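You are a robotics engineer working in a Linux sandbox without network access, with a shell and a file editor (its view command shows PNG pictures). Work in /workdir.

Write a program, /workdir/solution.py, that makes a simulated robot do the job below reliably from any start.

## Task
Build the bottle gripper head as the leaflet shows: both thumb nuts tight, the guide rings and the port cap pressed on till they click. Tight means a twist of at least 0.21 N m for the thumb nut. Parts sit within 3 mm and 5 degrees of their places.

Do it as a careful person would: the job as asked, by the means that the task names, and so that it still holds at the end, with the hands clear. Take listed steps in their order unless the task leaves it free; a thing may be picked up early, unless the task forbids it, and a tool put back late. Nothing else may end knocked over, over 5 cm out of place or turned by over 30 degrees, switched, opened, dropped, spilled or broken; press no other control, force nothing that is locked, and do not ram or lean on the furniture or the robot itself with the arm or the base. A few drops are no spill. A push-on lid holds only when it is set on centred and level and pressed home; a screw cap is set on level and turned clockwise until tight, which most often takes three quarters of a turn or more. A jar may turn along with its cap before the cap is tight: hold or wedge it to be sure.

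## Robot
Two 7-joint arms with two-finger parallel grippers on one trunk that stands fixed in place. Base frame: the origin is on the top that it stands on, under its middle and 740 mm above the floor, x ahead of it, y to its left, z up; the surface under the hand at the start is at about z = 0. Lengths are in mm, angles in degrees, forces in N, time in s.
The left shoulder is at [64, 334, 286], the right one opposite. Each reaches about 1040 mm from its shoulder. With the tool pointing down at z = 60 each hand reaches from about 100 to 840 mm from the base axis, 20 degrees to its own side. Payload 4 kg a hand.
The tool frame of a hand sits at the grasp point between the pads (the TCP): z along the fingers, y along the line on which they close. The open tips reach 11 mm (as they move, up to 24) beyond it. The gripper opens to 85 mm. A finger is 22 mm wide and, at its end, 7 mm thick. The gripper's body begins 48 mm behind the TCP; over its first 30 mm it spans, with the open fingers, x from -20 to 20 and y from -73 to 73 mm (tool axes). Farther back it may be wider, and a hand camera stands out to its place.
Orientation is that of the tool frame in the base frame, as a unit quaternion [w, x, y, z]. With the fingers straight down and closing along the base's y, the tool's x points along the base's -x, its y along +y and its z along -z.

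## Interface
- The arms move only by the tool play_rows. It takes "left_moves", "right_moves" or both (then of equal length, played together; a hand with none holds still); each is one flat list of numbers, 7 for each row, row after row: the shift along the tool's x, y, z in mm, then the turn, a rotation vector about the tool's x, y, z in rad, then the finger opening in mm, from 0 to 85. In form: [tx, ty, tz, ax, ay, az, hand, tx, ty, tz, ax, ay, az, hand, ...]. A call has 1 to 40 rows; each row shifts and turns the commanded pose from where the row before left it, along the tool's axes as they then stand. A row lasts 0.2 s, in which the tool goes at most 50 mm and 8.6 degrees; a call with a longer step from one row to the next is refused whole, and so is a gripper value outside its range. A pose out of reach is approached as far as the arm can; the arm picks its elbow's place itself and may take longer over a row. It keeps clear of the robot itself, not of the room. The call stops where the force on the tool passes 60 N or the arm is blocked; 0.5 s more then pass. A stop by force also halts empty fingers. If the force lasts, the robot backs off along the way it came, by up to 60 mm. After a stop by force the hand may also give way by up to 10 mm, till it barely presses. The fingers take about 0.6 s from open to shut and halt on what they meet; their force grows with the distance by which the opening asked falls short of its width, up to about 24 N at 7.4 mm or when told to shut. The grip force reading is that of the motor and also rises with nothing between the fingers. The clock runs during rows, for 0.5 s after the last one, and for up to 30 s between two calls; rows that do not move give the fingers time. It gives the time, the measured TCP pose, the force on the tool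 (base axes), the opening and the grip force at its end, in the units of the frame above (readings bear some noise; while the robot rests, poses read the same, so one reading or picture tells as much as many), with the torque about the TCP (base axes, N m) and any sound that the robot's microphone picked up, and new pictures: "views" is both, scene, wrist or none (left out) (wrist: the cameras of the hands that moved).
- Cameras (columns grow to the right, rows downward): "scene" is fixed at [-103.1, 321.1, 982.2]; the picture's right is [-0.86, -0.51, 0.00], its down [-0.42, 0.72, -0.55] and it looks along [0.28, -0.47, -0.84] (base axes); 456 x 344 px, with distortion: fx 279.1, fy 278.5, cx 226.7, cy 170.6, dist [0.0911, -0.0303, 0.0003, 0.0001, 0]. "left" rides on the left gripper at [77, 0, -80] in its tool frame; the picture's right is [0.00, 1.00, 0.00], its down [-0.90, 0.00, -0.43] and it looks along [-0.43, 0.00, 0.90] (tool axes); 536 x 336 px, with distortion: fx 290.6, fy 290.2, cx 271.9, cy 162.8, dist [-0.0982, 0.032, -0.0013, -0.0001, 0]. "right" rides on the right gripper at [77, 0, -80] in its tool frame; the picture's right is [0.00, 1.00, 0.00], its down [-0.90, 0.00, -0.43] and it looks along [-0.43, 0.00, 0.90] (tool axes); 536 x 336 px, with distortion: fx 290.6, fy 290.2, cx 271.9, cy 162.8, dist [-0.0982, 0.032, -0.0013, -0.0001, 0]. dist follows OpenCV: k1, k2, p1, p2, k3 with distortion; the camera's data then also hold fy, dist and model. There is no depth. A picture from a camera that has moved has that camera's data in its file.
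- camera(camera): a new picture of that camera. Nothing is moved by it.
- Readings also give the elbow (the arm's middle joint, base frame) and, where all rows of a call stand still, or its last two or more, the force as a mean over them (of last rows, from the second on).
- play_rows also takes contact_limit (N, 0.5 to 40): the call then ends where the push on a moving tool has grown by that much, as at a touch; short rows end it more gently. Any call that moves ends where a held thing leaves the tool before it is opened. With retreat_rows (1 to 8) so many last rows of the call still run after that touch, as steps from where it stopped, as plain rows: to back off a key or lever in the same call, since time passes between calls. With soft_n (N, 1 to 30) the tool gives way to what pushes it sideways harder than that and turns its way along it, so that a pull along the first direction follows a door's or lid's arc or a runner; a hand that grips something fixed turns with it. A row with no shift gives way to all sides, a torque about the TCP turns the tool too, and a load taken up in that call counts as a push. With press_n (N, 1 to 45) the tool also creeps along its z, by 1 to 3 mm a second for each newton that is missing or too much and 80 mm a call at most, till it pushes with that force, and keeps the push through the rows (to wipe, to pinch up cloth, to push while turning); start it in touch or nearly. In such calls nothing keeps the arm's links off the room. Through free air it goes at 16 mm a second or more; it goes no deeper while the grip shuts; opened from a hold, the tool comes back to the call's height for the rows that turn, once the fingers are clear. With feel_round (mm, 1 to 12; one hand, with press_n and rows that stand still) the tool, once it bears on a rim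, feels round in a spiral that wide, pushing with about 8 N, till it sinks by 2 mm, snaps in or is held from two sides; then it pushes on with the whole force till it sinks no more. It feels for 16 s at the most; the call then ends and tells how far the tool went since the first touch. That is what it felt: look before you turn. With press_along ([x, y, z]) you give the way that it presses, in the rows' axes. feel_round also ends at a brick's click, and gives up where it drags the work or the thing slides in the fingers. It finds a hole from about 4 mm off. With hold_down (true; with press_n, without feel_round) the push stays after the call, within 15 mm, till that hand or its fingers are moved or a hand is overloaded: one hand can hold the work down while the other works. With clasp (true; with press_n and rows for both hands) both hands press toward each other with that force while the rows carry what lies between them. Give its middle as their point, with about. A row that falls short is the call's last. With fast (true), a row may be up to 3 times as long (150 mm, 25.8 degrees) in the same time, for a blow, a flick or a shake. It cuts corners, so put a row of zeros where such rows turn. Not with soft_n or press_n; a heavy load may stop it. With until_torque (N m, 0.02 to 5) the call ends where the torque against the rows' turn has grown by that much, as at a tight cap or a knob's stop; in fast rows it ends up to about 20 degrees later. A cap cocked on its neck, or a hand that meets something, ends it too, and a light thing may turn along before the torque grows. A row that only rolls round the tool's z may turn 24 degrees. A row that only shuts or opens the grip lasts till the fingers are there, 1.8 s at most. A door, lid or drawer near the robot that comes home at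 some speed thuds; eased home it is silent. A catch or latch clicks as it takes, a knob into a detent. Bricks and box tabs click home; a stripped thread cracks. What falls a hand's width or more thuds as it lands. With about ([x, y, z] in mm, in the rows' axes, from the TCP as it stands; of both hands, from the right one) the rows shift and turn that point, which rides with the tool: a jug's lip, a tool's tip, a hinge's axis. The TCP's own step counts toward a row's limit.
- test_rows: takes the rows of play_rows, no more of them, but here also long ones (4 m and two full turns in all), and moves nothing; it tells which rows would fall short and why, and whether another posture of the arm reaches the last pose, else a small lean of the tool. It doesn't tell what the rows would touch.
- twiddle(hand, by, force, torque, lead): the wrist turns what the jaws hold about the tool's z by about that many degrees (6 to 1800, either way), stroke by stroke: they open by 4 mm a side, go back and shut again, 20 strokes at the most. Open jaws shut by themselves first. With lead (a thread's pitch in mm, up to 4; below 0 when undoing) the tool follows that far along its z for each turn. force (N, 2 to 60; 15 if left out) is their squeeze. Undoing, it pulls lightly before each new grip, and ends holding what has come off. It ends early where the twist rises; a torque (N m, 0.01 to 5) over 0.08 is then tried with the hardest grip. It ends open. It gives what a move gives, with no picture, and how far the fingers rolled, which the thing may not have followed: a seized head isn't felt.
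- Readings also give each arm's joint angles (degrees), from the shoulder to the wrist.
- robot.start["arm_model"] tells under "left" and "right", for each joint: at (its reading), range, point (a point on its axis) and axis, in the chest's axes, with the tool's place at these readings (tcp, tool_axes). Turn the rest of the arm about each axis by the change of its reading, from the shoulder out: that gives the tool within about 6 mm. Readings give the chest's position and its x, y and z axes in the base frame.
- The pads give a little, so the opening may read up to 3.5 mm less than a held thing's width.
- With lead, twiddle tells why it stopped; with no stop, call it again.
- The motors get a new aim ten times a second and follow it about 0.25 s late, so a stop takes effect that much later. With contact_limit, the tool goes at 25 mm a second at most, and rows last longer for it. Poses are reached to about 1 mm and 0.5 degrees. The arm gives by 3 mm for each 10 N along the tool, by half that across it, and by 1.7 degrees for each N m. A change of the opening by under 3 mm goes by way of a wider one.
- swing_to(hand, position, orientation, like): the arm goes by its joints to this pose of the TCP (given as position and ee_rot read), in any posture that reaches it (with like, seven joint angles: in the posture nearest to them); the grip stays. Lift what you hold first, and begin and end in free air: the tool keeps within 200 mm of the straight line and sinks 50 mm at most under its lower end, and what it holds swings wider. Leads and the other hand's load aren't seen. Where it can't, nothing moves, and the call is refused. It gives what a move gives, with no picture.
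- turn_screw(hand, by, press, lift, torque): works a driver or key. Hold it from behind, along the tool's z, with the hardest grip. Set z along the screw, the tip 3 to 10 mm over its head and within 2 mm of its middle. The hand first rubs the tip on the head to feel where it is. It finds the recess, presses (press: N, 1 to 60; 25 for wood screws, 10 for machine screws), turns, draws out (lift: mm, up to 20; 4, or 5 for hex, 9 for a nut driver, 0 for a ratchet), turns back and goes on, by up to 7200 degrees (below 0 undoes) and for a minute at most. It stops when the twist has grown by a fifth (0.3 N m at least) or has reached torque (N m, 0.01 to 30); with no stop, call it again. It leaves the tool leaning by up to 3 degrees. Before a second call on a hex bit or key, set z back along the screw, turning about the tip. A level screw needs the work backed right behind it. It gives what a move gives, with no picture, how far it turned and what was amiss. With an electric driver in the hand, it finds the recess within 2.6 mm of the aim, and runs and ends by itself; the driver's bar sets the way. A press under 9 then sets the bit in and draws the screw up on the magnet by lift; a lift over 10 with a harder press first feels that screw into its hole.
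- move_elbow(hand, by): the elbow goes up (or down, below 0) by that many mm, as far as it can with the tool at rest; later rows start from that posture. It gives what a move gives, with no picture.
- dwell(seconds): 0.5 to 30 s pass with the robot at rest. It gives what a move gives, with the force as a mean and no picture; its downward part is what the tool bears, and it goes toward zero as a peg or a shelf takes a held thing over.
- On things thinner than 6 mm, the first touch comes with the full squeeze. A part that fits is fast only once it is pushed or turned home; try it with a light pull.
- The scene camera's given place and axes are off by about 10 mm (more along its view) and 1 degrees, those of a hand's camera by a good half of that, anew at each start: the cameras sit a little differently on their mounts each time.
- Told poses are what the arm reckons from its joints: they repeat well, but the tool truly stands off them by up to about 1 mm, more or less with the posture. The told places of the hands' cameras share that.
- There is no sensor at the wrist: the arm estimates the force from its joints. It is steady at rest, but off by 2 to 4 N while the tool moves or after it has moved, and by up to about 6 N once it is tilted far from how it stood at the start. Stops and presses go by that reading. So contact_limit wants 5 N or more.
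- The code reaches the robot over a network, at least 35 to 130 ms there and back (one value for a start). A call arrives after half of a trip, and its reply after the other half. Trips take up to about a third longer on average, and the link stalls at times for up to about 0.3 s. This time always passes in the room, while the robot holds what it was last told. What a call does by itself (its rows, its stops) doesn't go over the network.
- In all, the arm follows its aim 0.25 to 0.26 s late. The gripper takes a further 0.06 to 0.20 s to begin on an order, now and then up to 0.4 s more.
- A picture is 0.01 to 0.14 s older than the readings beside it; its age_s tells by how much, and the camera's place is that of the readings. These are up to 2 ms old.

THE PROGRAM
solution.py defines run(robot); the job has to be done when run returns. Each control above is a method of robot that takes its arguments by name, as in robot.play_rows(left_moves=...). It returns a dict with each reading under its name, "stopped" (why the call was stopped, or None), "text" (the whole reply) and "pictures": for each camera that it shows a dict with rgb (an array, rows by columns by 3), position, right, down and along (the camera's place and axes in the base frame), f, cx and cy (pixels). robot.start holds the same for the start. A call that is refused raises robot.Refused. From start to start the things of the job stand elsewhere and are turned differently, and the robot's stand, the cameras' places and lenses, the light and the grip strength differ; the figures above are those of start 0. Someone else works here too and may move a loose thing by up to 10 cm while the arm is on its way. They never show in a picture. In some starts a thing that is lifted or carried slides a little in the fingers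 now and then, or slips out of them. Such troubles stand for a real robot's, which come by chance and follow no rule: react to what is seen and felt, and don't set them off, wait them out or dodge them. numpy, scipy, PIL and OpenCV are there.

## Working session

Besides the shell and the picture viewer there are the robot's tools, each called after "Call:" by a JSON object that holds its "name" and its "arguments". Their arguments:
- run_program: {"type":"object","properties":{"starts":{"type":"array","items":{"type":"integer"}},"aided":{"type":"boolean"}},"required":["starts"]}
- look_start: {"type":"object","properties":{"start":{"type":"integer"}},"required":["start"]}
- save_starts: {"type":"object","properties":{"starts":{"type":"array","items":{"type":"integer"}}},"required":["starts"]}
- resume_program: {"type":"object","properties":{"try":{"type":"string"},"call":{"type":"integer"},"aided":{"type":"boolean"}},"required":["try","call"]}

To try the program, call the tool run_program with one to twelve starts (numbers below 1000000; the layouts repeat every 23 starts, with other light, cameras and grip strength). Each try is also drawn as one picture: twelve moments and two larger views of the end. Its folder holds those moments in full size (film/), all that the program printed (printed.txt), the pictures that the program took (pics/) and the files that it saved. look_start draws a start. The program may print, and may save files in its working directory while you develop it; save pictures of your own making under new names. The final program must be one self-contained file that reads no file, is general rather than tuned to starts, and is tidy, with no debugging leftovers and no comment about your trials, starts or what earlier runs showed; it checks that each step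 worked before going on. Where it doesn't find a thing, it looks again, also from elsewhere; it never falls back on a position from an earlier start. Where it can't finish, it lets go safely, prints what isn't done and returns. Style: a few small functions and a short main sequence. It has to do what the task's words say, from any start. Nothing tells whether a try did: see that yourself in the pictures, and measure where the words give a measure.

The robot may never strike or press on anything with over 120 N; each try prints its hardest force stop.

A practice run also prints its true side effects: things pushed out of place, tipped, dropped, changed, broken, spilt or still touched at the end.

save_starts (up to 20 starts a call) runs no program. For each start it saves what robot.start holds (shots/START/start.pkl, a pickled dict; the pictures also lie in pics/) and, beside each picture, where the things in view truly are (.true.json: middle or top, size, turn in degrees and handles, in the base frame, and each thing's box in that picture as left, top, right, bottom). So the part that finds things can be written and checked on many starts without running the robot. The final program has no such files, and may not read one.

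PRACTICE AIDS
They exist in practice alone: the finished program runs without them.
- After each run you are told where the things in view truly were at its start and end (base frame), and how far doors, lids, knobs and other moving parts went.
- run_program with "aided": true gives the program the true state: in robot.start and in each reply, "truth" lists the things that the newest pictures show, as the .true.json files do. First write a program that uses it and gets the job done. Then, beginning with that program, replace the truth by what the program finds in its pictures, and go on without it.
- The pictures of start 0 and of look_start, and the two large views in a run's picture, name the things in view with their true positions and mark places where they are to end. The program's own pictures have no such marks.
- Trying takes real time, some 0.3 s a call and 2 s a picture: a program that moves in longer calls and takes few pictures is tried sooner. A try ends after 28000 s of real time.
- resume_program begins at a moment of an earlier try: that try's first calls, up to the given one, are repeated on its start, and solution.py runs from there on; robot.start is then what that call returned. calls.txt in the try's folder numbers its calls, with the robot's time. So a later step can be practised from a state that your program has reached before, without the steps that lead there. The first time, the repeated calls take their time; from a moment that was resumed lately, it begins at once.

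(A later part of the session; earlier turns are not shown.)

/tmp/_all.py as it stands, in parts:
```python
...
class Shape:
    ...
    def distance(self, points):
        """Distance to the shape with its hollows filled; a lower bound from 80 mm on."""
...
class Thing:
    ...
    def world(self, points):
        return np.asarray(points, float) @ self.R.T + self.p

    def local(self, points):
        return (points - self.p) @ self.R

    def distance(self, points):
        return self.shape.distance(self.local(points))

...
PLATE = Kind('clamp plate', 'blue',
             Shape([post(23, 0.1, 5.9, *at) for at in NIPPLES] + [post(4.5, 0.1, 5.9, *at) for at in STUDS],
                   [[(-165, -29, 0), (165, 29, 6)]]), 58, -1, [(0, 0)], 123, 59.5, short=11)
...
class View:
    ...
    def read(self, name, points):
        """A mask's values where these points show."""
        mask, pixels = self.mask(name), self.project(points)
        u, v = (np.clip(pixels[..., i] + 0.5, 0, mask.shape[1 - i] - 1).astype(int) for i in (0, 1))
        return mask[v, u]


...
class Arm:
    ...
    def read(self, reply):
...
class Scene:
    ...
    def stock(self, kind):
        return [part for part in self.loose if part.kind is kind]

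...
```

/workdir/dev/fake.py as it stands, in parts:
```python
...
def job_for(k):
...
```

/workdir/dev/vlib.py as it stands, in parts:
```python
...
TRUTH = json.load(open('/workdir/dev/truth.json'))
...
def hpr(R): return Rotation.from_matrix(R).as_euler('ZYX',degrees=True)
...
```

```bash
cd /workdir && cat dev/p7_job.py
```

```text
# ---------------------------------------------------------------- choosing grips

MARGIN, HOVER = 10.0, 70.0
PITCH, TIGHT = 1.25, 0.23
SLIDES = (0, 0), (50, 0), (-50, 0), (0, 22), (0, -22)


def grips(part, plain):
    """Ways to hold a part, as (cost, the part in the tool frame). The plain ones are central and lean little."""
    kind, found = part.kind, []
    offsets = {PLATE: [(41, 0), (-41, 0)], GUIDE: [(7.5, 0), (-7.5, 0), (0, 19.2), (0, -19.2)]}.get(kind, [(7.5, 0), (-7.5, 0)])
    for pitch in (0, 7, -7, 14, -14, 22, -22) + (() if plain else (33, -33, 45, -45)):
        R, lean = facing(0, pitch).T, np.radians(pitch)
        height = max(kind.grip - kind.width / 2 * abs(part.R[2, 1]), 1.2 - max(part.p[2], 0)) + 11 * abs(np.sin(lean))
        for extra, (x, y) in enumerate([(np.clip(pitch / 2, -5, 5), 0)] + ([] if plain else offsets)):
            if kind is PLATE or height - x * np.tan(lean) < kind.height - 4:
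                tips = tip_reach(kind.width - 2 * abs(y)) * UP
                found.append(((pitch / 20) ** 2 + min(extra, 1), kind.at(tips - R @ [x, y, height], R)))
    return found


def grip_width(grip):
    """The opening of a grip: across the part, or, off its middle, across its wall."""
    return grip.kind.width - 2 * abs(grip.p[1])


def levelled(part):
    """A part's pose without its roll."""
    yaw, nose, _ = Rotation.from_matrix(part.R).as_euler('ZYX', degrees=True)
    return part.at(part.p, turn('ZY', yaw, nose))


def above(spot):
    """Where a part is brought before it is lowered onto a spot: the fingers may reach below the plate."""
    return spot.at(spot.p + 12 * UP * (spot.kind is PLATE), spot.R)


def hand_poses(grip, goal, spins):
    """The tool poses that have a gripped part at `goal`, spun about its axis by each of `spins`."""
    R = goal.R @ turn('z', spins) @ grip.R.T
    return goal.p - R @ grip.p, R


def best_way(scene, arm, p, R, rise, slides, *fingers, **things):
    """For each tool pose: the cost of getting between it and the open, and the sideways slide that this begins
    with. `slides` are the choices, along the tool's x and y."""
    slides = np.array([unit(R @ [x, y, 0] * [1, 1, 0]) * np.hypot(x, y) + 3 * UP * bool(x or y) for x, y in slides])
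    home = (arm.shoulder - p) * [1, 1, 0]
    home *= np.maximum(1 - 330 / np.linalg.norm(home, axis=1, keepdims=True), 0)
    offsets = np.array([0.3 * slides + UP] + [slides + z * UP for z in (1, 12, 28, rise / 2, rise)]
                       + [slides + (rise + 100) * UP + share * home for share in (0.3, 0.6)])
    risks = scene.risk(arm, (p + offsets).reshape(-1, 3), np.tile(R, (offsets[..., 0, 0].size, 1, 1)), *fingers, **things)
    risks = risks.reshape(offsets.shape[:-1])
    costs = risks[:-2].mean(0) + np.minimum(risks[-2:].sum(0), 4) + 3 * (np.arange(len(slides)) > 0)[:, None]
    return costs.min(0), slides[costs.argmin(0), np.arange(len(p))]


# ---------------------------------------------------------------- the job

SURVEY = [(-25, 400, 470, 180, -45), (-55, 400, 480, 180, -15), (-45, 420, 420, 255, 0), (-20, 380, 450, 180, -15),
          (-10, 400, 430, 95, 0), (25, 330, 480, 180, -20), (65, 380, 470, 180, -8), (100, 330, 450, 130, -5)]


class Job:
    """One arm works at a time; the other waits, turned outward."""

    def __init__(self, robot):
        self.arms, self.scene, self.views = [Arm(robot, 'left'), Arm(robot, 'right')], Scene(), []
        self.busy, self.whim = None, 0.0
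        self.hunches = []

    def survey(self):
        left, right = self.arms
        for arm in self.arms:
            arm.line(arm.hand.p + [-20, 0, max(370 - arm.hand.p[2], 0)])
        right.swing(right.mirrored(*SURVEY[-1]))
        left.swing(left.mirrored(*SURVEY[0]))
        details = []
        for arm, stops in ((left, SURVEY), (right, SURVEY[::-1])):
            self.busy = arm
            for stop in stops:
                arm.follow([arm.mirrored(*stop)])
                self.views.append(arm.picture())
            details.append(calibrate(self.views[-len(stops):]))
        self.take_in(np.vstack(details))

    def take_in(self, details):
        scene = self.scene
        scene.fixed += filter(None, [find_leaflet(self.views, details)])
        views = [view.without(scene.fixed) for view in self.views]
        scene.head, share = find_manifold(views)
        if share < 0.3:
            raise Trouble('the manifold was not found')
        scene.note_plate(views)
        for view in views:
            scene.carve(view)
        scene.note(self.views, 8)

    def travel(self, arm, p, R):
        if self.busy is not arm:
            self.park()
            self.busy = arm
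        arm.follow(self.scene.route(arm, p, R))

    def park(self):
        self.travel(self.busy, *self.busy.pose(self.busy.mirrored(90, 360, 400, 180, 0)))

    def look(self, arm):
        self.views.append(arm.picture())
        self.scene.carve(self.views[-1])
        return self.views[-1]

    def look_at(self, spot):
        """Looks at a spot from a direction that is safe, clear and otherwise left to chance."""
        scene, R = self.scene, facing(*np.mgrid[0:360:20, -25:30:15].reshape(2, -1))
        sights = R @ [0.3, 0, -0.95] * np.linspace(30, 330, 16)[:, None, None] + spot * [1, 1, 0]
        hidden = np.min([thing.distance(sights) for thing in scene.fixed + scene.loose + [scene.head]], (0, 1)) < 5
        p = sights[-1] - R @ [77, 0, -80]
        costs = np.array([scene.risk(arm, p, R, 85) + (arm is not self.busy) for arm in self.arms])
        costs += 4 * hidden + 2 * RANDOM.random(len(p))
        side, i = np.unravel_index(costs.argmin(), costs.shape)
        if np.isfinite(costs.min()):
            self.arms[side].opening = 85.0
            self.travel(self.arms[side], p[i], R[i])
            self.look(self.arms[side])

    def search(self, kind, spots):
        """Looks at one spot after another until there is one more part of this kind. Tells whether there is."""
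        scene, known = self.scene, len(self.scene.stock(kind))
        for spot in spots:
            with contextlib.suppress(Trouble):
                self.look_at(spot)
                scene.note(self.views[-1:], 4, middle=spot[:2], half=(300, 300))
                if kind is PLATE:
                    scene.note_plate(self.views[-1:])
            if len(scene.stock(kind)) > known:
                return True
        return False

    def find(self, kind):
        """Searches for a part: where one went missing or half showed, under the plate, and all over the table."""
        scene = self.scene
        views = [view.without(scene.fixed + scene.loose + [scene.head]) for view in self.views[:2 * len(SURVEY)]]
        faint = [] if kind is PLATE else sorted(find_parts(views, kind, 8), key=lambda hit: -hit[1])
        if self.search(kind, self.hunches[-2:] + [part.p for part, _ in faint if scene.clutter_at(part.p) > 0][:2]):
            return
        for plate in scene.stock(PLATE):
            self.move(*self.plan([plate], None, 0))
            if self.search(kind, plate.world([[0, 0, 0], [-120, 0, 0], [120, 0, 0]])):
                return
        spots = np.mgrid[-100:700:250, -750:751:250, 0:1].reshape(3, -1).T
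        if not self.search(kind, sorted(spots, key=lambda spot: np.linalg.norm(spot - scene.head.p))):
            raise Trouble(f'no {kind.name} was found within reach')

    def best_pose(self, arm, grip, goal, rise, taken=None, sliding=False):
        """The safest way for an arm to put a gripped part at `goal`, or to take it (`taken`) from there. Returns the
        cost, the tool's pose, and the slides on the way in and on the way out."""
        p, R = hand_poses(grip, goal, grip.kind.spins)
        slides, width = SLIDES if sliding else SLIDES[:1], grip_width(grip)
        cost, way_in = best_way(self.scene, arm, p, R, rise, slides[:3], width + MARGIN, without=taken)
        way_out = way_in
        if taken:
            leaving, way_out = best_way(self.scene, arm, p, R, rise, slides, width, grip, without=taken)
            cost += leaving / 4
        cost += self.whim * RANDOM.random(len(p)) + angle_between(arm.hand.R, R) / 900
        i = cost.argmin()
        return cost[i], Thing(None, p[i], R[i]), way_in[i], way_out[i]

    def costs(self, choices, *goal):
        """For each arm and grip, the cost of its best pose."""
        return np.array([[cost / 2 + self.best_pose(arm, grip, *goal)[0] + 0.2 * (arm is not self.busy)
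                          for cost, grip in choices] for arm in self.arms])

    def free_spots(self, part, goal):
        """A few places on bare table, between a part and its goal, where the part has room."""
        scene, kind, chosen = self.scene, part.kind, []
        spots = [kind.at([x, y, 0], turn('z', yaw)) for x in range(160, 561, 40)
                 for y in range(-400, 401, 40) for yaw in ((0, 45, 90, 135) if kind is PLATE else (0,))]
        skins = np.array([spot.world(kind.skin) for spot in spots])
        room = np.min([thing.distance(skins) for thing in scene.fixed + scene.loose + [scene.head]], 0).min(1)
        bare = np.all([scene.clutter_at(skins + shift).max(1) == 0 for shift in [0, *circle(15, 0, 4)]], 0)
        ranks = [np.linalg.norm(spot.p - (part.p + goal.p) / 2) - 6 * min(gap, 50) for spot, gap in zip(spots, room)]
        for i in np.argsort(ranks):
            if bare[i] and room[i] > 12 and all(np.linalg.norm(spots[i].p - other.p) > 110 for other in chosen):
                chosen.append(spots[i])
        return chosen[:5]

    def plan(self, parts, goal, rise):
        """The next move toward having one of these parts at `goal`: (part, arm, grip, spot). With a spot, the part
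        is first to be set down there, for another grip. Without a goal, it is only to be moved aside."""
        options = []
        for plain, relay in ((True, False), (False, False), (False, True)):
            if min((option[0] for option in options), default=np.inf) < 3 + 2 * relay:
                break
            for part in parts:
                choices, ways = grips(part, plain), []
                taking = self.costs(choices, levelled(part), HOVER, part, not plain)
                if np.isfinite(taking.min()) and relay:
                    again = grips(part.kind.at([0, 0, 0]), plain)
                    onward = self.costs(again, goal, rise) if goal else 0
                    ways = [(taking + self.costs(choices, above(spot), HOVER, part) + 2
                             + (self.costs(again, spot, HOVER, part) + onward).min(), spot)
                            for spot in self.free_spots(part, goal or part)]
                elif np.isfinite(taking.min()) and goal and part.R[2, 2] > np.cos(np.radians(6)):
                    ways = [(taking + self.costs(choices, goal, rise), None)]
                for costs, spot in ways:
                    arm, choice = np.unravel_index(costs.argmin(), costs.shape)
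                    options.append((costs.min(), part, self.arms[arm], choices[choice][1], spot))
        cost, *move = min(options, key=lambda option: option[0], default=[np.inf])
        if not np.isfinite(cost):
            raise Trouble('no part that is needed is in sight and within reach')
        return move

    def confirm(self, arm, part):
        """Looks at a part from close by and returns it as it is seen there."""
        view = self.look(arm)
        self.scene.note([view], 3, middle=part.p[:2], half=(150, 150))
        if part.kind is PLATE:
            seen, share = fit(part, [view], [1.5, 1.5, 0.5, 1, 0.3, 0.5])
        else:
            seen, share = fit(part, [view], [1.5, 1.5, 0, 0, 0, 0])
            share = max(share, likeness(seen, view) + 0.2)
        self.scene.loose = [other for other in self.scene.loose
                            if other.kind is not part.kind or np.linalg.norm(other.p - part.p) > part.kind.radius]
        if share < 0.42:
            raise Trouble(f'a {part.kind.name} is no longer where it was seen', part.p)
        self.scene.loose.append(seen)
        return seen

    def pick(self, part, arm, grip):
        kind, width = part.kind, grip_width(grip)
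        _, hand, way_in, way_out = self.best_pose(arm, grip, levelled(part), HOVER, part, True)
        arm.opening = 85.0
        self.travel(arm, hand.p + way_in + HOVER * UP, hand.R)
        seen = self.confirm(arm, part)
        hand = hand.within(levelled(part)).out_of(levelled(seen))
        if np.isinf(self.scene.risk(arm, hand.p[None] + UP, hand.R[None], width + MARGIN, without=seen)):
            raise Trouble(f'there is no room to grip a {kind.name}')
        arm.set_fingers(width + MARGIN)
        arm.line(hand.p + (way_in if way_in.any() else HOVER / 2 * UP), hand.R, contact_limit=10)
        if arm.line(hand.p, hand.R, contact_limit=8) < 2.5:
            arm.set_fingers(0)
        if abs(arm.width - width) < 3:
            arm.held = seen.within(arm.hand)
            arm.held.p[1] = grip.p[1]
            self.scene.loose.remove(seen)
        else:
            arm.set_fingers(width + MARGIN)
        slide = way_out if arm.held else way_in
        if slide.any():
            arm.line(hand.p + slide, hand.R, contact_limit=15)
        arm.line(hand.p + slide + HOVER * UP, hand.R, step=25)
        if not arm.held:
            self.scene.loose.remove(seen)
            raise Trouble(f'the fingers did not get a {kind.name}', seen.p)

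    def check_grip(self, arm, view):
        """Measures how the held part sits, in case it has slid."""
        part = arm.held.out_of(arm.hand)
        seen, share = fit(part, [view], [2, 2, 2, 2, 2, 0.5 * (part.kind is PLATE)])
        if share > 0.5 and np.abs(seen.world(part.kind.skin) - part.world(part.kind.skin)).max() > 3:
            arm.held = seen.within(arm.hand)

    def set_down(self, arm, spot):
        grip = levelled(arm.held.out_of(arm.hand)).within(arm.hand) if spot.kind is PLATE else arm.held
        hand = self.best_pose(arm, grip, above(spot), HOVER)[1]
        self.travel(arm, hand.p + HOVER * UP, hand.R)
        arm.line(hand.p + 8 * UP, hand.R)
        arm.line(hand.p + spot.p - above(spot).p - UP, hand.R, step=4, contact_limit=6)
        self.let_go(arm)
        self.scene.loose.append(spot)

    def let_go(self, arm):
        arm.set_fingers(arm.width + MARGIN)
        arm.line(arm.hand.p + HOVER * UP, step=25)

    def seat(self, kind, seat):
        return kind.at(self.scene.head.world(seat + kind.short * UP), self.scene.head.R)

    def measure_head(self, view):
        head, share = fit(self.scene.head, [view], [1, 1, 0, 0, 0, 0.2])
        if share > 0.3:
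            self.scene.head = head

    def insert(self, arm, seat):
        kind = arm.held.kind
        gap = kind.entry - seat[2] - kind.short
        cost, hand, *_ = self.best_pose(arm, arm.held, self.seat(kind, seat), gap + 55)
        p, R = hand.p, hand.R
        if not np.isfinite(cost):
            raise Trouble(f'a {kind.name} cannot be fitted as it is held')
        looks = p + (gap + 55) * UP + np.outer([90, -90, 0] if kind is PLATE else [0], R[:, 1])
        risks = self.scene.risk(arm, looks, np.array([R] * len(looks)), arm.width, arm.held)
        self.travel(arm, looks[np.argmin(risks + 5 * (np.arange(len(looks)) == 2))], R)
        view = arm.picture()
        self.check_grip(arm, view)
        self.measure_head(view.without([arm.held.out_of(arm.hand)]))
        places, axes = hand_poses(arm.held, self.seat(kind, seat), np.arange(0, 360, 180 if kind is PLATE else 1))
        p, R = (poses[angle_between(R, axes).argmin()] for poses in (places, axes))
        for height in (30, 4, 4):
            arm.line(p + (gap + height) * UP, R)
        arm.clicked = False
        arm.line(p - 3 * UP, R, step=4, contact_limit=8)
        down = (-UP @ R).tolist()
        if arm.hand.p[2] > p[2] + 2.5:
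            arm.play(rest=3, press_n=10, press_along=down, feel_round=3)
            arm.line(arm.hand.p - (arm.hand.p[2] - p[2] + 3) * UP, step=4, contact_limit=8)
        if kind.clicks and not arm.clicked:
            arm.play(rest=8, press_n=25, press_along=down)
        if arm.hand.p[2] > p[2] + 2.5 or kind.clicks and not arm.clicked:
            arm.line(p + (gap + 55) * UP, R, step=20)
            raise Trouble(f'a {kind.name} did not go on')
        self.let_go(arm)

    def strokes(self, nut):
        """The arm and the tool poses for the longest safe stroke about a nut's axis."""
        spins, options = np.arange(0, -570, -8), []
        for arm, (cost, grip) in itertools.product(self.arms, grips(nut, True)):
            p, R = hand_poses(grip, nut, spins)
            risks = np.max([self.scene.risk(arm, p + z * UP, R, NUT.width + 12) for z in (1, HOVER)], 0)
            options += [(risks[i:i + rows].max() / 2 + cost + 50 / rows + 0.2 * (arm is not self.busy), arm, grip, spins[i:i + rows])
                        for rows in (26, 18, 12, 7) for i in range(45)]
        cost, *stroke = min(options, key=lambda option: option[0])
        if not np.isfinite(cost):
            raise Trouble('there is no room to turn a thumb nut')
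        return stroke

    def tighten(self, seat):
        """Screws a nut down in strokes with the hardest grip. Each begins slowly, to feel whether the nut holds."""
        nut = NUT.at(self.scene.head.world(seat + NUT.short * UP))
        arm, grip, spins = self.strokes(nut)
        spins = np.r_[spins[0] - np.arange(8), spins[1:]]
        p, R = hand_poses(grip, nut, spins)
        arm.opening = NUT.width + 12.0
        self.travel(arm, p[0] + HOVER * UP, R[0])
        p, R = hand_poses(grip, fit(nut, [arm.picture()], [1, 1, 0, 0, 0, 0])[0], spins)
        holds, travel = 0, PITCH * (spins[0] - spins) / 360
        for sunk in np.arange(0, 2 * NUT.short, travel[-1]):
            places = p - np.minimum(sunk + travel, NUT.short)[:, None] * UP
            if arm.line(places[0], R[0], contact_limit=8) > 3:
                break
            arm.set_fingers(0)
            arm.play(places[1:9] - 0.7 * UP, R[1:9], start=(places[0], R[0]), until_torque=TIGHT)
            holds = holds + 1 if arm.stopped and sunk > NUT.short - 0.5 else 0
            arm.play(places[9:], R[9:], start=(places[8], R[8]))
            arm.set_fingers(NUT.width + 12)
            if holds == 2:
                break
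            arm.play(places[:7:-1], R[:7:-1], rest=1)
        arm.line(arm.hand.p + HOVER * UP, step=25)
        if holds < 2:
            raise Trouble('a thumb nut does not get tight')

    def move(self, part, arm, grip, spot):
        self.pick(part, arm, grip)
        if spot:
            self.set_down(arm, spot)

    def mount(self, kind, seat):
        """Fits one part, and makes up for what goes wrong on the way."""
        scene, rise = self.scene, kind.entry - seat[2] - kind.short + 55
        for attempt in range(8):
            self.whim = 0.5 * attempt
            try:
                if not scene.stock(kind) and not self.busy.held:
                    self.find(kind)
                if not self.busy.held:
                    self.move(*self.plan(scene.stock(kind), self.seat(kind, seat), rise))
                if self.busy.held:
                    self.insert(self.busy, seat)
                    break
            except Trouble as trouble:
                print(f'Trying again: {trouble}.')
                if trouble.spot is not None:
                    self.hunches.append(trouble.spot)
                    self.search(kind, 3 * [trouble.spot])
        else:
            raise Trouble(f'a {kind.name} could not be fitted')
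        if kind is NUT:
            self.tighten(seat)
        scene.head.shape = scene.head.shape.plus(kind.shape, seat)


def run(robot):
    job = Job(robot)
    steps = [(kind, seat) for kind in (RING, BELL, PLATE, NUT, LINER, GUIDE, CAP) for seat in kind.seats]
    try:
        job.survey()
        while steps:
            job.mount(*steps[0])
            del steps[0]
        job.park()
    except (Trouble, robot.Refused) as trouble:
        print(f'Stopped: {trouble}. Not fitted:', ', '.join(kind.name for kind, _ in steps))
```

```bash
cd /workdir && cat dev/z_debug.py dev/vlib.py dev/fake.py dev/ed.py dev/lg.sh dev/tw.py; cat /tmp/s2.py; ls runs | tail -30; du -sh runs
```

```text
# ================= DEV ONLY
import pickle, time, traceback
np.set_printoptions(precision=1, suppress=True, linewidth=220)
_LOG = open('log.txt', 'w'); _S = dict(t=0, n=0, pic=0, truth=None, job=None, tag='')
def _log(*a):
    print('%6.1f' % _S['t'], *a, file=_LOG, flush=True)
def _hpr(R):
    h, p, r = Rotation.from_matrix(R * [-1, 1, -1]).as_euler('ZYX', degrees=True); return np.array([h, -p, r])
def _show(x):
    if isinstance(x, Thing): return f'<{x.kind.name if x.kind else "thing"} {x.p} {Rotation.from_matrix(x.R).as_euler("ZYX", degrees=True)}>'
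    if isinstance(x, Kind): return x.name
    if isinstance(x, Arm): return x.side
    if isinstance(x, View): return 'view'
    if isinstance(x, (tuple, list)): return '(' + ', '.join(map(_show, x[:8])) + ')'
    if isinstance(x, np.ndarray) and x.shape == (3, 3) and abs(x).max() < 1.01: return 'hpr' + str(_hpr(x))
    if isinstance(x, np.ndarray) and x.size > 9: return 'arr'
    if isinstance(x, float): return '%.2f' % x
    return str(x)
class _Spy:
    def __init__(s, robot): s._r = robot; s.start = robot.start; s.Refused = robot.Refused
    def __getattr__(s, name):
        def call(**kw):
            try: d = getattr(s._r, name)(**kw)
            except Exception as e: _log('REFUSED', name, repr(e)[:300]); raise
            _S['n'] += 1; _S['t'] = d.get('t', _S['t']); _S['truth'] = d.get('truth') or _S['truth']; _S['last'] = d
            if name == 'camera': return d
            side = kw.get('hand') or ('left' if 'left_moves' in kw else 'right')
            w, x, y, z = d[side + '_ee_rot']; rows = kw.get(side + '_moves', [])
            extra = [l for l in d['text'].split('\n') if l.strip() and not l.startswith(('left_', 'right_', 'chest', 't:')) and 'joints allow' not in l and 'changed by as much' not in l]
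            _log('   #%d' % _S['n'], side[0], name[:5], len(rows) // 7, {k: v for k, v in kw.items() if np.isscalar(v) and k != 'hand'} or '', np.array(d[side + '_position']),
                 _hpr(Rotation.from_quat([x, y, z, w]).as_matrix()), 'w', d[side + '_grip_width'], 'F', np.array(d[side + '_ft_force']), 'Tz', d[side + '_ft_torque'][2],
                 'j3 %.0f' % d[side + '_joint angles'][2], 'STOP' if d['stopped'] else '', ' | '.join(extra)[:330])
            return d
        return call
def _trace(cls, name):
    f = getattr(cls, name)
    def g(self, *a, **k):
        if name in ('mount', 'pick', 'insert', 'tighten', 'set_down', 'survey', 'search', 'find', 'inspect', 'recover'): _log(name.upper(), _show(a)); _S['tag'] = name
        c = time.process_time()
        try: r = f(self, *a, **k)
        except Trouble as e: _log('TROUBLE in', name, e); raise
        if name in ('plan', 'search'): _log('  ', name, '->', _show(r), 'cpu %.1f' % (time.process_time() - c))
        return r
    setattr(cls, name, g)
for _n in ('mount', 'pick', 'insert', 'tighten', 'set_down', 'survey', 'plan', 'confirm', 'find', 'search', 'inspect', 'recover'):
    if hasattr(Job, _n): _trace(Job, _n)
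_trace(Scene, 'route')
_fit = fit
def fit(thing, views, spread, masked=True):
    r = _fit(thing, views, spread, masked)
    import sys
    who = sys._getframe(1).f_code.co_name
    if who not in ('<listcomp>', 'likeness', 'find_parts', 'calibrate', 'find_manifold', 'find_plate', 'find_leaflet'):
        _log('   fit in', who, _show(thing), 'moved', thing.local(r[0].p), Rotation.from_matrix(thing.R.T @ r[0].R).as_rotvec(degrees=True), 'share %.2f' % r[1])
    return r
_picture = Arm.picture
def _pic(self):
    v = _picture(self); d = _S['last']; c = self.camera; _S['pic'] += 1; sc = _S['job'].scene
    name = 'v%03d' % _S['pic']; _log('   picture', name, '#%d' % _S['n'], _S['tag'])
    pic = dict(d['pictures'][self.side]); pic['rgb'] = cv2.imencode('.png', pic['rgb'])[1]
    pickle.dump(dict(pic=pic, p=self.hand.p, R=self.hand.R, width=self.width, side=self.side, truth=d.get('truth'), cam=(c.shift, c.twist, c.tint), tag=_S['tag'],
                     held=self.held and (self.held.kind.name, self.held.p, self.held.R), head=sc.head and (sc.head.p, sc.head.R, sc.head.shape.lathes, sc.head.shape.boxes),
                     loose=[(t.kind.name, t.p, t.R) for t in sc.loose], fixed=[(t.p, t.R) for t in sc.fixed[1:]]), open(name + '.pkl', 'wb'))
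    return v
Arm.picture = _pic
_init = Job.__init__
def _new(self, robot): _init(self, robot); _S['job'] = self
Job.__init__ = _new
_run = run
def run(robot):
    t0 = time.time()
    try: _run(_Spy(robot))
    except Exception: _log(traceback.format_exc()); print(traceback.format_exc()[-600:])
    print('sim %.0f s, real %.0f s, cpu %.0f s, calls %d' % (_S['t'], time.time() - t0, time.process_time(), _S['n']))
"""dev helper: loads the program's pieces and stored views"""
import glob, pickle, json, time, sys, os
_src = ''.join(open(f).read() for f in sorted(glob.glob('/workdir/dev/p[0-9]_*.py')))
open('/tmp/_all.py', 'w').write(_src)
exec(compile(_src, '/tmp/_all.py', 'exec'))
np.set_printoptions(precision=2, suppress=True, linewidth=200)
TRUTH = json.load(open('/workdir/dev/truth.json'))
def load(f, cam):
    d = pickle.load(open(f, 'rb')); v = View(d['pic'], cam, Thing(None, d['p'], d['R']), d.get('width', 85.2)); v.name = f.split('/')[-1][:-4]; v.d = d; return v
def camera_from(x):
    c = Camera(); c.shift = np.array(x[:3]); c.twist = Rotation.from_rotvec(x[3:]).as_matrix(); return c
def survey_views(k, cams=None):
    d = glob.glob(f'/workdir/runs/00[678]_start{k}')[0]; cams = cams or [Camera(), Camera()]
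    return [[load(f'{d}/s{s}{i}.pkl', c) for i in range(8)] for s, c in zip('lr', cams)]
def overlay(things, v, cell=440, crop=True, gamma=.7, show_mask=None):
    uv = np.vstack([v.project(t.world(t.shape.edges(t.local(v.eye))[0])) for t in things])
    u = uv[(uv[:, 0] > 0) & (uv[:, 0] < 536) & (uv[:, 1] > 0) & (uv[:, 1] < 336)]
    if crop and len(u): c = (u.min(0) + u.max(0)) / 2; z = cell / ((u.max(0) - u.min(0)).max() + 24); size = (cell, cell)
    else: c = np.array([268, 168]); z = cell / 536; size = (cell, int(336 * z))
    A = np.array([[z, 0, size[0] / 2 - z * c[0]], [0, z, size[1] / 2 - z * c[1]]])
    im = (255 * (v.rgb / 255.) ** gamma).astype(np.uint8)
    if show_mask: im[~v.mask(show_mask), 0] //= 2
    im = cv2.warpAffine(im, A, size, flags=cv2.INTER_CUBIC)
    for p in u: cv2.circle(im, tuple(int(round(a)) for a in A @ [*p, 1]), 1, (0, 255, 255), -1)
    cv2.putText(im, getattr(v, 'name', ''), (2, 12), 0, .45, (255, 0, 0)); return im
def sheet(ims, cols, out='/workdir/view/a.png'):
    ims = list(ims)
    while len(ims) % cols: ims.append(np.zeros_like(ims[0]))
    cv2.imwrite(out, np.vstack([np.hstack(ims[i:i + cols]) for i in range(0, len(ims), cols)])[:, :, ::-1])
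KINDS={k.name:k for k in (RING,BELL,NUT,LINER,CAP,GUIDE,PLATE)}
def stored(k):
    S=pickle.load(open('/workdir/dev/cams.pkl','rb')); cams=[]
    for s in 'lr':
        c=Camera(); c.shift,c.twist,c.tint,c.pts=S[k,s]; cams.append(c)
    return cams
def hpr(R): return Rotation.from_matrix(R).as_euler('ZYX',degrees=True)
def vload(f):
    """a view saved by z_debug"""
    d=pickle.load(open(f,'rb')); pic=dict(d['pic']); pic['rgb']=cv2.imdecode(pic['rgb'],1); c=Camera(); c.shift,c.twist,c.tint=d['cam']
    v=View(pic,c,Thing(None,d['p'],d['R']),d['width']); v.name=f.split('/')[-1][:-4]; v.d=d
    v.held=d['held'] and KINDS[d['held'][0]].at(*d['held'][1:]).out_of(v.hand)
    v.head=d['head'] and Thing(Shape(*d['head'][2:]),*d['head'][:2]); v.loose=[KINDS[n].at(p,R) for n,p,R in d['loose']]
    return v
"""kinematic stand-in robot for planner tests"""
class FakeRobot:
    class Refused(Exception): pass
    def __init__(s):
        s.start={'left_position':[456.6,-54.3,378.1],'left_ee_rot':[0,0,1,0],'left_grip_width':85.,'left_ft_torque':[0,0,0],'right_ft_torque':[0,0,0],'right_position':[435.1,-643.8,310.9],'right_ee_rot':[0,0,1,0],'right_grip_width':85.}
def job_for(k):
    import os
    job=Job(FakeRobot()); f=f'/tmp/scene{k}.pkl'
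    cams=stored(k); job.views=sum(survey_views(k,cams),[])
    for a,c in zip(job.arms,cams): a.camera=c
    if os.path.exists(f):
        d=pickle.load(open(f,'rb')); sc=job.scene
        sc.head=Thing(MANIFOLD,*d['head']); sc.fixed+=[Thing(LEAFLET,*x) for x in d['leaf']]; sc.loose=[KINDS[n].at(p,R) for n,p,R in d['loose']]; sc.clutter=d['clutter']
    else:
        job.take_in(np.vstack([c.pts for c in cams])); sc=job.scene
        pickle.dump(dict(head=(sc.head.p,sc.head.R),leaf=[(t.p,t.R) for t in sc.fixed[1:]],loose=[(t.kind.name,t.p,t.R) for t in sc.loose],clutter=sc.clutter),open(f,'wb'))
    L,R=job.arms; L.hand=Thing(None,*L.pose(L.mirrored(*SURVEY[-1]))); R.hand=Thing(None,*R.pose(R.mirrored(*SURVEY[0]))); job.busy=R
    return job
def sub(f,a,b):
    f='/workdir/dev/'+f if '/' not in f else f
    s=open(f).read(); assert s.count(a)==1,(f,s.count(a),a); open(f,'w').write(s.replace(a,b))
def between(f,a,b,new):
    f='/workdir/dev/'+f if '/' not in f else f
    s=open(f).read(); i=s.index(a); j=s.index(b,i+1) if b else len(s); open(f,'w').write(s[:i]+new+s[j:])
#!/bin/bash
# lg.sh run 'from-pattern' lines
grep -m1 -A$3 "$2" runs/$1/log.txt | sed 's/stops so far: [0-9]*, the hardest at [0-9]* N//; s/{.contact_limit.: \([0-9]*\)}/cl\1/; s/play_ //; s/  */ /g; s/ Tz [-0-9.]*//; s/the commanded pose is now the measured one//; s/ \[0\. 0\. 0\.\]//g' | cut -c1-${4:-190}
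import re,sys
for d in sys.argv[1:]:
    print(d,end='')
    for l in open(d+'/log.txt'):
        if 'TIGHTEN' in l: print('  |',end='')
        if 'until_torque' in l: print(re.search(r'in row (\d+)',l)[1] if 'STOP' in l else '.',end='')
    print()
exec(open('dev/vlib.py').read()); exec(open('dev/fake.py').read())
def gname(g):
    pitch=round(np.degrees(np.arcsin(g.R.T[0,2]))); x,y,_=g.R.T@(tip_reach(grip_width(g))*UP-g.p)
    return f'{pitch or ""}'+('' if abs(x)<5.1 else 'x')+('' if abs(y)<1 else 'w')
for k in map(int,sys.argv[1:]):
    job=job_for(k); sc=job.scene; out=[]; t0=time.time()
    for o in TRUTH[str(k)]:
        if o['name'] in KINDS and not any(np.hypot(*(p.p[:2]-o['centre'][:2]))<10 for p in sc.loose): sc.loose.append(KINDS[o['name']].at([*o['centre'][:2],0]))
    def go(arm,p,R):
        if job.busy is not arm:
            b=job.busy; q=b.pose(b.mirrored(90,360,400,180,0)); sc.route(b,*q); b.hand=Thing(None,*q); job.busy=arm
        try: sc.route(arm,p,R)
        except Trouble: out.append(f'NOWAY{arm.stance(arm.hand.p,arm.hand.R).round()}->{arm.stance(p,R).round()}')
        arm.hand=Thing(None,p,R)
    for kind in (RING,BELL,PLATE,NUT,LINER,GUIDE,CAP):
        for seat in kind.seats:
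            s=kind.name.split()[0][:3]
            try:
              for leg in range(3):
                rise=kind.entry-seat[2]-kind.short+55
                mv=job.plan(sc.stock(kind),job.seat(kind,seat),rise)
                if mv is None: s+=':NONE'; break
                part,arm,grip,spot=mv
                c,h,wi,wo=job.best_pose(arm,grip,levelled(part),HOVER,part,True); arm.opening=85.; arm.width=85.; go(arm,h.p+wi+HOVER*UP,h.R); arm.hand=Thing(None,h.p+wo+HOVER*UP,h.R)
                sc.loose.remove(part); arm.held=grip; arm.opening=0; arm.width=grip_width(grip)
                c2,h,*_=job.best_pose(arm,grip,spot or job.seat(kind,seat),HOVER if spot else rise); go(arm,h.p+(HOVER if spot else rise)*UP,h.R); arm.held=None
                s+=f':{arm.side[0]}{gname(grip)}{"i" if wi.any() else ""}{"o" if wo.any() else ""}({c:.0f},{c2:.0f})'
                if spot is None: break
                sc.loose.append(spot.at(spot.p*[1,1,0],spot.R))
            except Trouble as e: s+=':'+str(e); arm.held=None
            sc.head.shape=sc.head.shape.plus(kind.shape,seat)
            import re
            if not re.fullmatch(r'\w+:[lr]-?(7|14|22)?\([012],[012]\)',s): out.append(s)
    print(k,'%.0fs'%(time.time()-t0),' '.join(out),flush=True)
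016_start3
017_start8
018_start1
018_start3
019_start1
019_start10
019_start3
019_start5
020_start3
021_start0
021_start11
021_start13
021_start16
021_start2
021_start22
021_start4
021_start7
021_start8
021_start9
022_start7
023_start0
023_start11
023_start16
023_start2
023_start22
023_start4
023_start5
023_start7
023_start8
023_start9
1.3G	runs
```

View /workdir/start0/pics/000_scene.png

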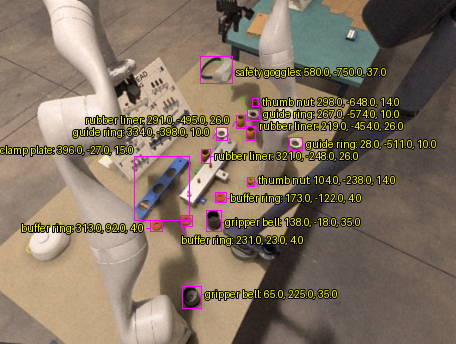

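```bash
cd /workdir && dev/lg.sh 023_start11 "MOUNT (clamp" 70 220; python3 - <<'E'
exec(open('dev/vlib.py').read())
for k in range(23):
    for o in TRUTH[str(k)]:
        if o['name']=='clamp plate': print(k, {a:b for a,b in o.items() if a not in ('name','box')})
E
```

```text
 282.4 MOUNT (clamp plate, [ 0. 0. 59.5])
 282.4 plan -> (<clamp plate [309.4 20.2 8.6] [ 83.2 0. -19.4]>, right, <clamp plate [ 0. 0. 12.4] [180. 0. 180.]>, <clamp plate [200. 240. 0.] [45. 0. 0.]>) cpu 4.4
 282.4 PICK (<clamp plate [309.4 20.2 8.6] [ 83.2 0. -19.4]>, right, <clamp plate [ 0. 0. 12.4] [180. 0. 180.]>)
 289.5 #143 r 9 [309.1 19.8 91. ] [-96.8 0. -0.2] w 85.2 F [-0.1 0.8 0.4] j3 -57 
 289.5 picture v031 #144 pick
 289.5 fit in confirm <clamp plate [309.4 20.2 8.6] [ 83.2 0. -19.4]> moved [-1. -0.2 0.5] [0.3 0.2 0.1] share 0.86
 291.1 #145 r 3 [309.3 19.6 91.1] [-96.8 0. -0.2] w 68.0 F [0.1 1.2 0.2] j3 -57 
 293.1 #146 r 1 cl10 [309.4 19.6 56.3] [-96.8 0.2 0.3] w 68.0 F [ 0.3 0.8 -0.2] j3 -53 
 295.1 #147 r 1 cl8 [309.3 19.7 21.7] [-96.8 0.2 0.3] w 68.0 F [ 1.4 0.5 -0.4] j3 -49 
 296.8 #148 r 3 [310.8 19.8 28.2] [-96.6 0.1 -0.7] w 48.8 F [ 1.7 -2.2 12.8] j3 -51 
 299.6 #149 r 3 [311. 19.1 28.1] [-96.8 0.1 -1.1] w 68.0 F [-0.6 0.5 -0.9] j3 -51 
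 300.7 #150 r 3 [306.7 19.9 85.3] [-96.9 0.5 1.1] w 68.0 F [-0.9 1.1 -1.5] j3 -55 
 300.7 TROUBLE in pick the fingers did not get a clamp plate
 300.7 SEARCH (clamp plate, ([309.3 19.2 9.1], [309.3 19.2 9.1], [309.3 19.2 9.1]))
 302.8 #151 r 7 [300. 3.1 233. ] [-120.1 -9.9 0.1] w 85.2 F [-0.1 -1.1 -0.5] j3 -67 
 302.8 picture v032 #152 search
 302.8 search -> True cpu 1.3
 302.8 plan -> (<clamp plate [292.7 22.4 2.5] [80.7 -0.8 0.3]>, right, <clamp plate [-40.7 0. 25. ] [180. -7. 180.]>, None) cpu 7.1
 302.8 PICK (<clamp plate [292.7 22.4 2.5] [80.7 -0.8 0.3]>, right, <clamp plate [-40.7 0. 25. ] [180. -7. 180.]>)
 313.4 #153 r 7 [299.8 65.3 93.3] [-99.2 6. -0.3] w 85.2 F [ 0.2 1.5 -1.9] j3 -55 
 313.4 picture v033 #154 pick
 313.4 fit in confirm <clamp plate [292.7 22.4 2.5] [80.7 -0.8 0.3]> moved [ 0.5 0.5 -0.4] [-0.1 0.3 0.2] share 0.89
 315.0 #155 r 3 [299.7 65.3 93.1] [-99.3 6. -0.2] w 68.0 F [ 0.6 1.3 -0.8] j3 -55 
 317.0 #156 r 1 cl10 [299.5 65.6 57.1] [-98.9 6.5 0. ] w 68.0 F [-0.1 0. 0.4] j3 -52 
 319.0 #157 r 1 cl8 [298.5 65.6 24.7] [-98.8 6.4 -0.3] w 69.2 F [ 1.9 -1.7 4.7] j3 -50 
 325.0 #158 r 3 [299.1 67.9 30.6] [-98.9 5.8 0. ] w 0.0 F [-0.7 -0.9 15.9] j3 -50 
 327.4 #159 r 3 [299. 67.8 30.6] [-98.9 5.8 0. ] w 68.0 F [ 1.3 1. -0.8] j3 -50 
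 328.6 #160 r 3 [298.7 63.8 84.8] [-99.3 7.1 0. ] w 68.0 F [ 0.7 -0.4 -1.1] j3 -53 
 328.6 TROUBLE in pick the fingers did not get a clamp plate
 328.6 SEARCH (clamp plate, ([292.3 23. 2.1], [292.3 23. 2.1], [292.3 23. 2.1]))
 332.1 #161 r 14 [393.6 23.6 211.8] [179.8 19.9 0.3] w 85.2 F [-1.1 -0.2 -0.5] j3 -42 
 332.1 picture v034 #162 search
 332.1 search -> True cpu 1.2
 332.1 plan -> (<clamp plate [295.5 21.7 -0.1] [79.3 0.1 0.1]>, right, <clamp plate [-38.8 0. 33.4] [180. -14. 180.]>, None) cpu 7.4
 332.1 PICK (<clamp plate [295.5 21.7 -0.1] [79.3 0.1 0.1]>, right, <clamp plate [-38.8 0. 33.4] [180. -14. 180.]>)
 344.2 #163 r 14 [302.9 66.9 92.7] [-100.5 14.3 0.1] w 85.2 F [ 0.9 -0.7 -1.9] j3 -52 
 344.2 picture v035 #164 pick
 344.2 fit in confirm <clamp plate [295.5 21.7 -0.1] [79.3 0.1 0.1]> moved [-0.1 0.1 0.1] [-0.2 -0.1 -0.1] share 0.97
 345.8 #165 r 3 [303.2 66.8 92.9] [-100.6 14.1 0.1] w 68.0 F [ 1.2 -0.7 -1.4] j3 -52 
 347.8 #166 r 1 cl10 [303.6 67.1 58. ] [-100.6 14.1 0.1] w 68.0 F [ 1.1 -0.1 -1. ] j3 -50 
 349.8 #167 r 1 cl8 [304.4 66.6 23.3] [-100.5 13.9 -0.5] w 68.4 F [1.9 0.5 1.6] j3 -49 
 351.4 #168 r 3 [303.6 67.5 25.7] [-100.6 13.9 -0.3] w 57.6 F [0.3 0.5 5.3] j3 -49 
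 353.3 #169 r 1 cl15 [324.4 64.4 31.5] [-100.7 13.4 -0.5] w 0.0 F [ 0.7 -0.3 4.7] j3 -49 STOP stopped in row 1 (right hand): the held thing left the tool; 
 353.3 TROUBLE in pick a clamp plate slipped out of the fingers
 353.3 SEARCH (clamp plate, ([324.4 64.4 31.5], [324.4 64.4 31.5], [324.4 64.4 31.5]))
 357.3 #170 r 17 [418.6 30. 208.6] [160. 20. 0.3] w 85.2 F [-1.4 0.2 -0.5] j3 -39 
 358.1 #171 r 1 [418.3 30.3 212.2] [160.1 20. 0.2] w 85.2 F [-1.9 0.4 -0.4] j3 -39 
 358.1 picture v036 #172 search
 358.1 search -> True cpu 1.3
 358.1 plan -> (<clamp plate [304.5 20.7 0.6] [72.1 0.5 -0.3]>, right, <clamp plate [-40.5 0. 26.7] [180. -7. 180.]>, None) cpu 1.7
 358.1 PICK (<clamp plate [304.5 20.7 0.6] [72.1 0.5 -0.3]>, right, <clamp plate [-40.5 0. 26.7] [180. -7. 180.]>)
 364.9 #173 r 15 [318.2 63.8 91.4] [-107.9 7.3 -0.1] w 85.2 F [ 0.4 0.1 -0.3] j3 -52 
 364.9 picture v037 #174 pick
 364.9 fit in confirm <clamp plate [304.5 20.7 0.6] [72.1 0.5 -0.3]> moved [-0.4 1. -0.4] [ 0. -0.4 -0.4] share 0.96
 366.5 #175 r 3 [318.4 63.7 91.6] [-108.1 7.3 -0.1] w 68.4 F [ 0.6 -0.5 -1. ] j3 -52 
 368.5 #176 r 1 cl10 [317.3 61.2 56.7] [-108.1 6.9 -0.1] w 68.4 F [-0.3 0. -0.7] j3 -49 
 370.5 #177 r 1 cl8 [316.3 61.7 22.2] [-108.7 7.1 0. ] w 68.4 F [ 2. 1.2 -0.4] j3 -46 
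 372.1 #178 r 3 [316.7 61.5 22.3] [-108.5 7. 0.1] w 58.0 F [ 1.6 0.2 -1.5] j3 -47 
 373.9 #179 r 1 cl15 [340.4 56.8 31.2] [-108.5 6.6 0.1] w 19.2 F [1.8 0.5 4.8] j3 -48 
 373.9 TROUBLE in pick a clamp plate slipped out of the fingers
 373.9 SEARCH (clamp plate, ([340.4 56.8 31.2], [340.4 56.8 31.2], [340.4 56.8 31.2]))
 375.7 #180 r 6 [345.6 99.3 223.8] [-99.7 5.8 -0.1] w 85.2 F [-0.5 -0.4 -1.5] j3 -57 
 376.5 #181 r 1 [348.8 98.4 230. ] [-100. 4.9 -0.4] w 85.2 F [ 0.8 0.6 -0.3] j3 -57 
 376.5 picture v038 #182 search
 376.5 search -> True cpu 1.4
 376.5 TROUBLE in plan no part that is needed is in sight and within reach
 376.5 TROUBLE in plan no part that is needed is in sight and within reach
 376.5 TROUBLE in plan no part that is needed is in sight and within reach
 376.5 TROUBLE in plan no part that is needed is in sight and within reach
 376.5 TROUBLE in mount a clamp plate could not be fitted
0 {'centre': [396.0, -27.0, 15.0], 'size': [330.0, 58.0, 6.0], 'yaw': -90.0, 'tilt': 13, 'foot_top_z': [0.0, 30.0]}
1 {'centre': [344.0, 159.0, 17.0], 'size': [330.0, 58.0, 6.0], 'yaw': -89.0, 'tilt': 0, 'foot_top_z': [14.0, 20.0]}
2 {'centre': [350.0, -179.0, 11.0], 'size': [330.0, 58.0, 6.0], 'yaw': -100.0, 'tilt': 3, 'foot_top_z': [0.0, 22.0]}
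3 {'centre': [404.0, 22.0, 17.0], 'size': [330.0, 58.0, 6.0], 'yaw': -91.0, 'tilt': 0, 'foot_top_z': [14.0, 20.0]}
4 {'centre': [352.0, 285.0, 15.0], 'size': [330.0, 58.0, 6.0], 'yaw': -102.0, 'tilt': 11, 'foot_top_z': [0.0, 29.0]}
5 {'centre': [340.0, 380.0, 17.0], 'size': [330.0, 58.0, 6.0], 'yaw': -90.0, 'tilt': 0, 'foot_top_z': [14.0, 20.0]}
6 {'centre': [418.0, -160.0, 16.0], 'size': [330.0, 58.0, 6.0], 'yaw': -94.0, 'tilt': 19, 'foot_top_z': [0.0, 32.0]}
7 {'centre': [443.0, -102.0, 15.0], 'size': [330.0, 58.0, 6.0], 'yaw': 179.0, 'tilt': 4, 'foot_top_z': [0.0, 29.0]}
8 {'centre': [255.0, 85.0, 17.0], 'size': [330.0, 58.0, 6.0], 'yaw': -9.0, 'tilt': 0, 'foot_top_z': [14.0, 20.0]}
9 {'centre': [374.0, 347.0, 17.0], 'size': [330.0, 58.0, 6.0], 'yaw': -90.0, 'tilt': 0, 'foot_top_z': [14.0, 20.0]}
10 {'centre': [390.0, 24.0, 17.0], 'size': [330.0, 58.0, 6.0], 'yaw': -90.0, 'tilt': 0, 'foot_top_z': [14.0, 20.0]}
11 {'centre': [308.0, 20.0, 12.0], 'size': [330.0, 58.0, 6.0], 'yaw': -97.0, 'tilt': 19, 'foot_top_z': [0.0, 25.0]}
12 {'centre': [429.0, 1.0, 12.0], 'size': [330.0, 58.0, 6.0], 'yaw': -94.0, 'tilt': 15, 'foot_top_z': [0.0, 25.0]}
13 {'centre': [352.0, 245.0, 12.0], 'size': [330.0, 58.0, 6.0], 'yaw': -103.0, 'tilt': 3, 'foot_top_z': [0.0, 23.0]}
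14 {'centre': [426.0, -47.0, 15.0], 'size': [330.0, 58.0, 6.0], 'yaw': -98.0, 'tilt': 13, 'foot_top_z': [0.0, 29.0]}
15 {'centre': [371.0, -117.0, 16.0], 'size': [330.0, 58.0, 6.0], 'yaw': -97.0, 'tilt': 12, 'foot_top_z': [0.0, 31.0]}
16 {'centre': [385.0, -166.0, 17.0], 'size': [330.0, 58.0, 6.0], 'yaw': -88.0, 'tilt': 0, 'foot_top_z': [14.0, 20.0]}
17 {'centre': [386.0, 120.0, 17.0], 'size': [330.0, 58.0, 6.0], 'yaw': -93.0, 'tilt': 0, 'foot_top_z': [14.0, 20.0]}
18 {'centre': [390.0, 330.0, 17.0], 'size': [330.0, 58.0, 6.0], 'yaw': -90.0, 'tilt': 0, 'foot_top_z': [14.0, 20.0]}
19 {'centre': [390.0, 330.0, 17.0], 'size': [330.0, 58.0, 6.0], 'yaw': -90.0, 'tilt': 0, 'foot_top_z': [14.0, 20.0]}
20 {'centre': [359.0, 135.0, 14.0], 'size': [330.0, 58.0, 6.0], 'yaw': -89.0, 'tilt': 13, 'foot_top_z': [0.0, 29.0]}
21 {'centre': [390.0, 330.0, 17.0], 'size': [330.0, 58.0, 6.0], 'yaw': -90.0, 'tilt': 0, 'foot_top_z': [14.0, 20.0]}
22 {'centre': [292.0, 53.0, 17.0], 'size': [330.0, 58.0, 6.0], 'yaw': -92.0, 'tilt': 0, 'foot_top_z': [14.0, 20.0]}
```

```bash
cd /workdir && python3 - <<'E'
exec(open('dev/vlib.py').read()); exec(open('dev/fake.py').read())
for k in range(23):
    job=job_for(k); sc=job.scene
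    p=sc.stock(PLATE)[0]
    c=p.world([[x,y,0] for x in (-165,165) for y in (-29,29)])
    near=[(q.kind.name, p.local(q.p).round()[:2]) for q in sc.loose if q is not p and p.distance(q.world(q.kind.skin)).min()<15]
    print(k,p.p.round(1),hpr(p.R).round(1),'corners z',c[:,2].round(1),'head gap %.0f'%sc.head.distance(p.world(PLATE.skin)).min(), 'leaf gap', [round(f.distance(p.world(PLATE.skin)).min()) for f in sc.fixed], near)
E
```

```text
0 [396.8 -26.9  12. ] [90.2  1.9 11.2] corners z [11.8 23.1  1.  12.2] head gap 50 leaf gap [298, 71] []
1 [343.8 160.2  12.8] [90.8  0.2  0.6] corners z [13.2 13.8 11.8 12.4] head gap 46 leaf gap [243, 32] []
2 [ 350.  -177.5    8. ] [80.3 -2.7 -0.7] corners z [ 0.5 -0.2 16.3 15.5] head gap 3 leaf gap [235, 25] []
3 [404.9  22.1  13.9] [89.   0.2 -1.4] corners z [15.3 13.8 14.  12.5] head gap 57 leaf gap [303, 13] []
4 [352.9 285.3  11.8] [ 77.7  -2.2 -10.2] corners z [10.7  0.4 23.2 12.9] head gap 13 leaf gap [219, 88] []
5 [340.1 379.9  13. ] [90.  -0.   0.1] corners z [12.9 13.  13.  13.1] head gap 43 leaf gap [241, 67] []
6 [ 418.  -159.9   12.5] [86.3  1.2 19.2] corners z [ 6.4 25.5 -0.5 18.5] head gap 71 leaf gap [310, 40] []
7 [ 444.2 -101.2   11.7] [-1.4  4.2  1. ] corners z [23.4 24.3 -0.9  0.1] head gap 53 leaf gap [209, 63] []
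8 [254.3  85.6  14.8] [170.9   0.2   0.8] corners z [15.  15.8 13.8 14.5] head gap 35 leaf gap [70, 57] []
9 [374.  346.9  13.1] [90.1  0.  -0. ] corners z [13.3 13.3 13.  13. ] head gap 28 leaf gap [275, 82] []
10 [390.8  24.9  13. ] [90.   0.1  2.2] corners z [12.2 14.4 11.6 13.8] head gap 43 leaf gap [292, 20] []
11 [309.4  20.2   8.4] [ 83.2   0.2 -19.6] corners z [18.7 -0.8 17.6 -1.9] head gap 16 leaf gap [191, 63] []
12 [428.2   1.5   8.4] [86.4  0.7 15.4] corners z [ 2.7 18.1 -1.2 14.2] head gap 80 leaf gap [320, 34] []
13 [351.4 245.7   9.5] [76.7 -3.  -0.9] corners z [ 1.4  0.5 18.5 17.6] head gap 3 leaf gap [215, 75] []
14 [426.  -45.7  11.2] [82.   1.7 13.3] corners z [ 9.3 22.7 -0.3 13. ] head gap 73 leaf gap [305, 52] []
15 [ 371.3 -116.5   11.1] [ 82.5  -2.1 -10.7] corners z [10.4 -0.3 22.5 11.8] head gap 28 leaf gap [250, 63] []
16 [ 383.5 -165.8   12.8] [91.9  0.1  0.6] corners z [12.8 13.4 12.1 12.7] head gap 37 leaf gap [279, 40] []
17 [385.1 120.2  13.1] [86.6  0.3  0.3] corners z [13.7 14.  12.3 12.6] head gap 38 leaf gap [276, 57] []
18 [390.9 329.7  12.4] [89.9 -0.2  0.6] corners z [11.7 12.3 12.6 13.2] head gap 42 leaf gap [292, 24] [('buffer ring', array([-67.,  59.]))]
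19 [389.4 329.8  13.8] [90.   0.1  0.4] corners z [13.8 14.2 13.4 13.8] head gap 43 leaf gap [290, 36] []
20 [358.5 134.6  10.7] [91.5 -1.5 12.2] corners z [ 0.1 12.4  9.  21.2] head gap 60 leaf gap [256, 59] []
21 [390.5 329.4  13.1] [89.9  0.3  0.4] corners z [13.7 14.1 12.1 12.5] head gap 43 leaf gap [291, 75] [('buffer ring', array([197.,   8.]))]
22 [291.   53.1  13. ] [88.2  0.   0.3] corners z [13.  13.3 12.8 13.1] head gap 43 leaf gap [187, 40] []
```

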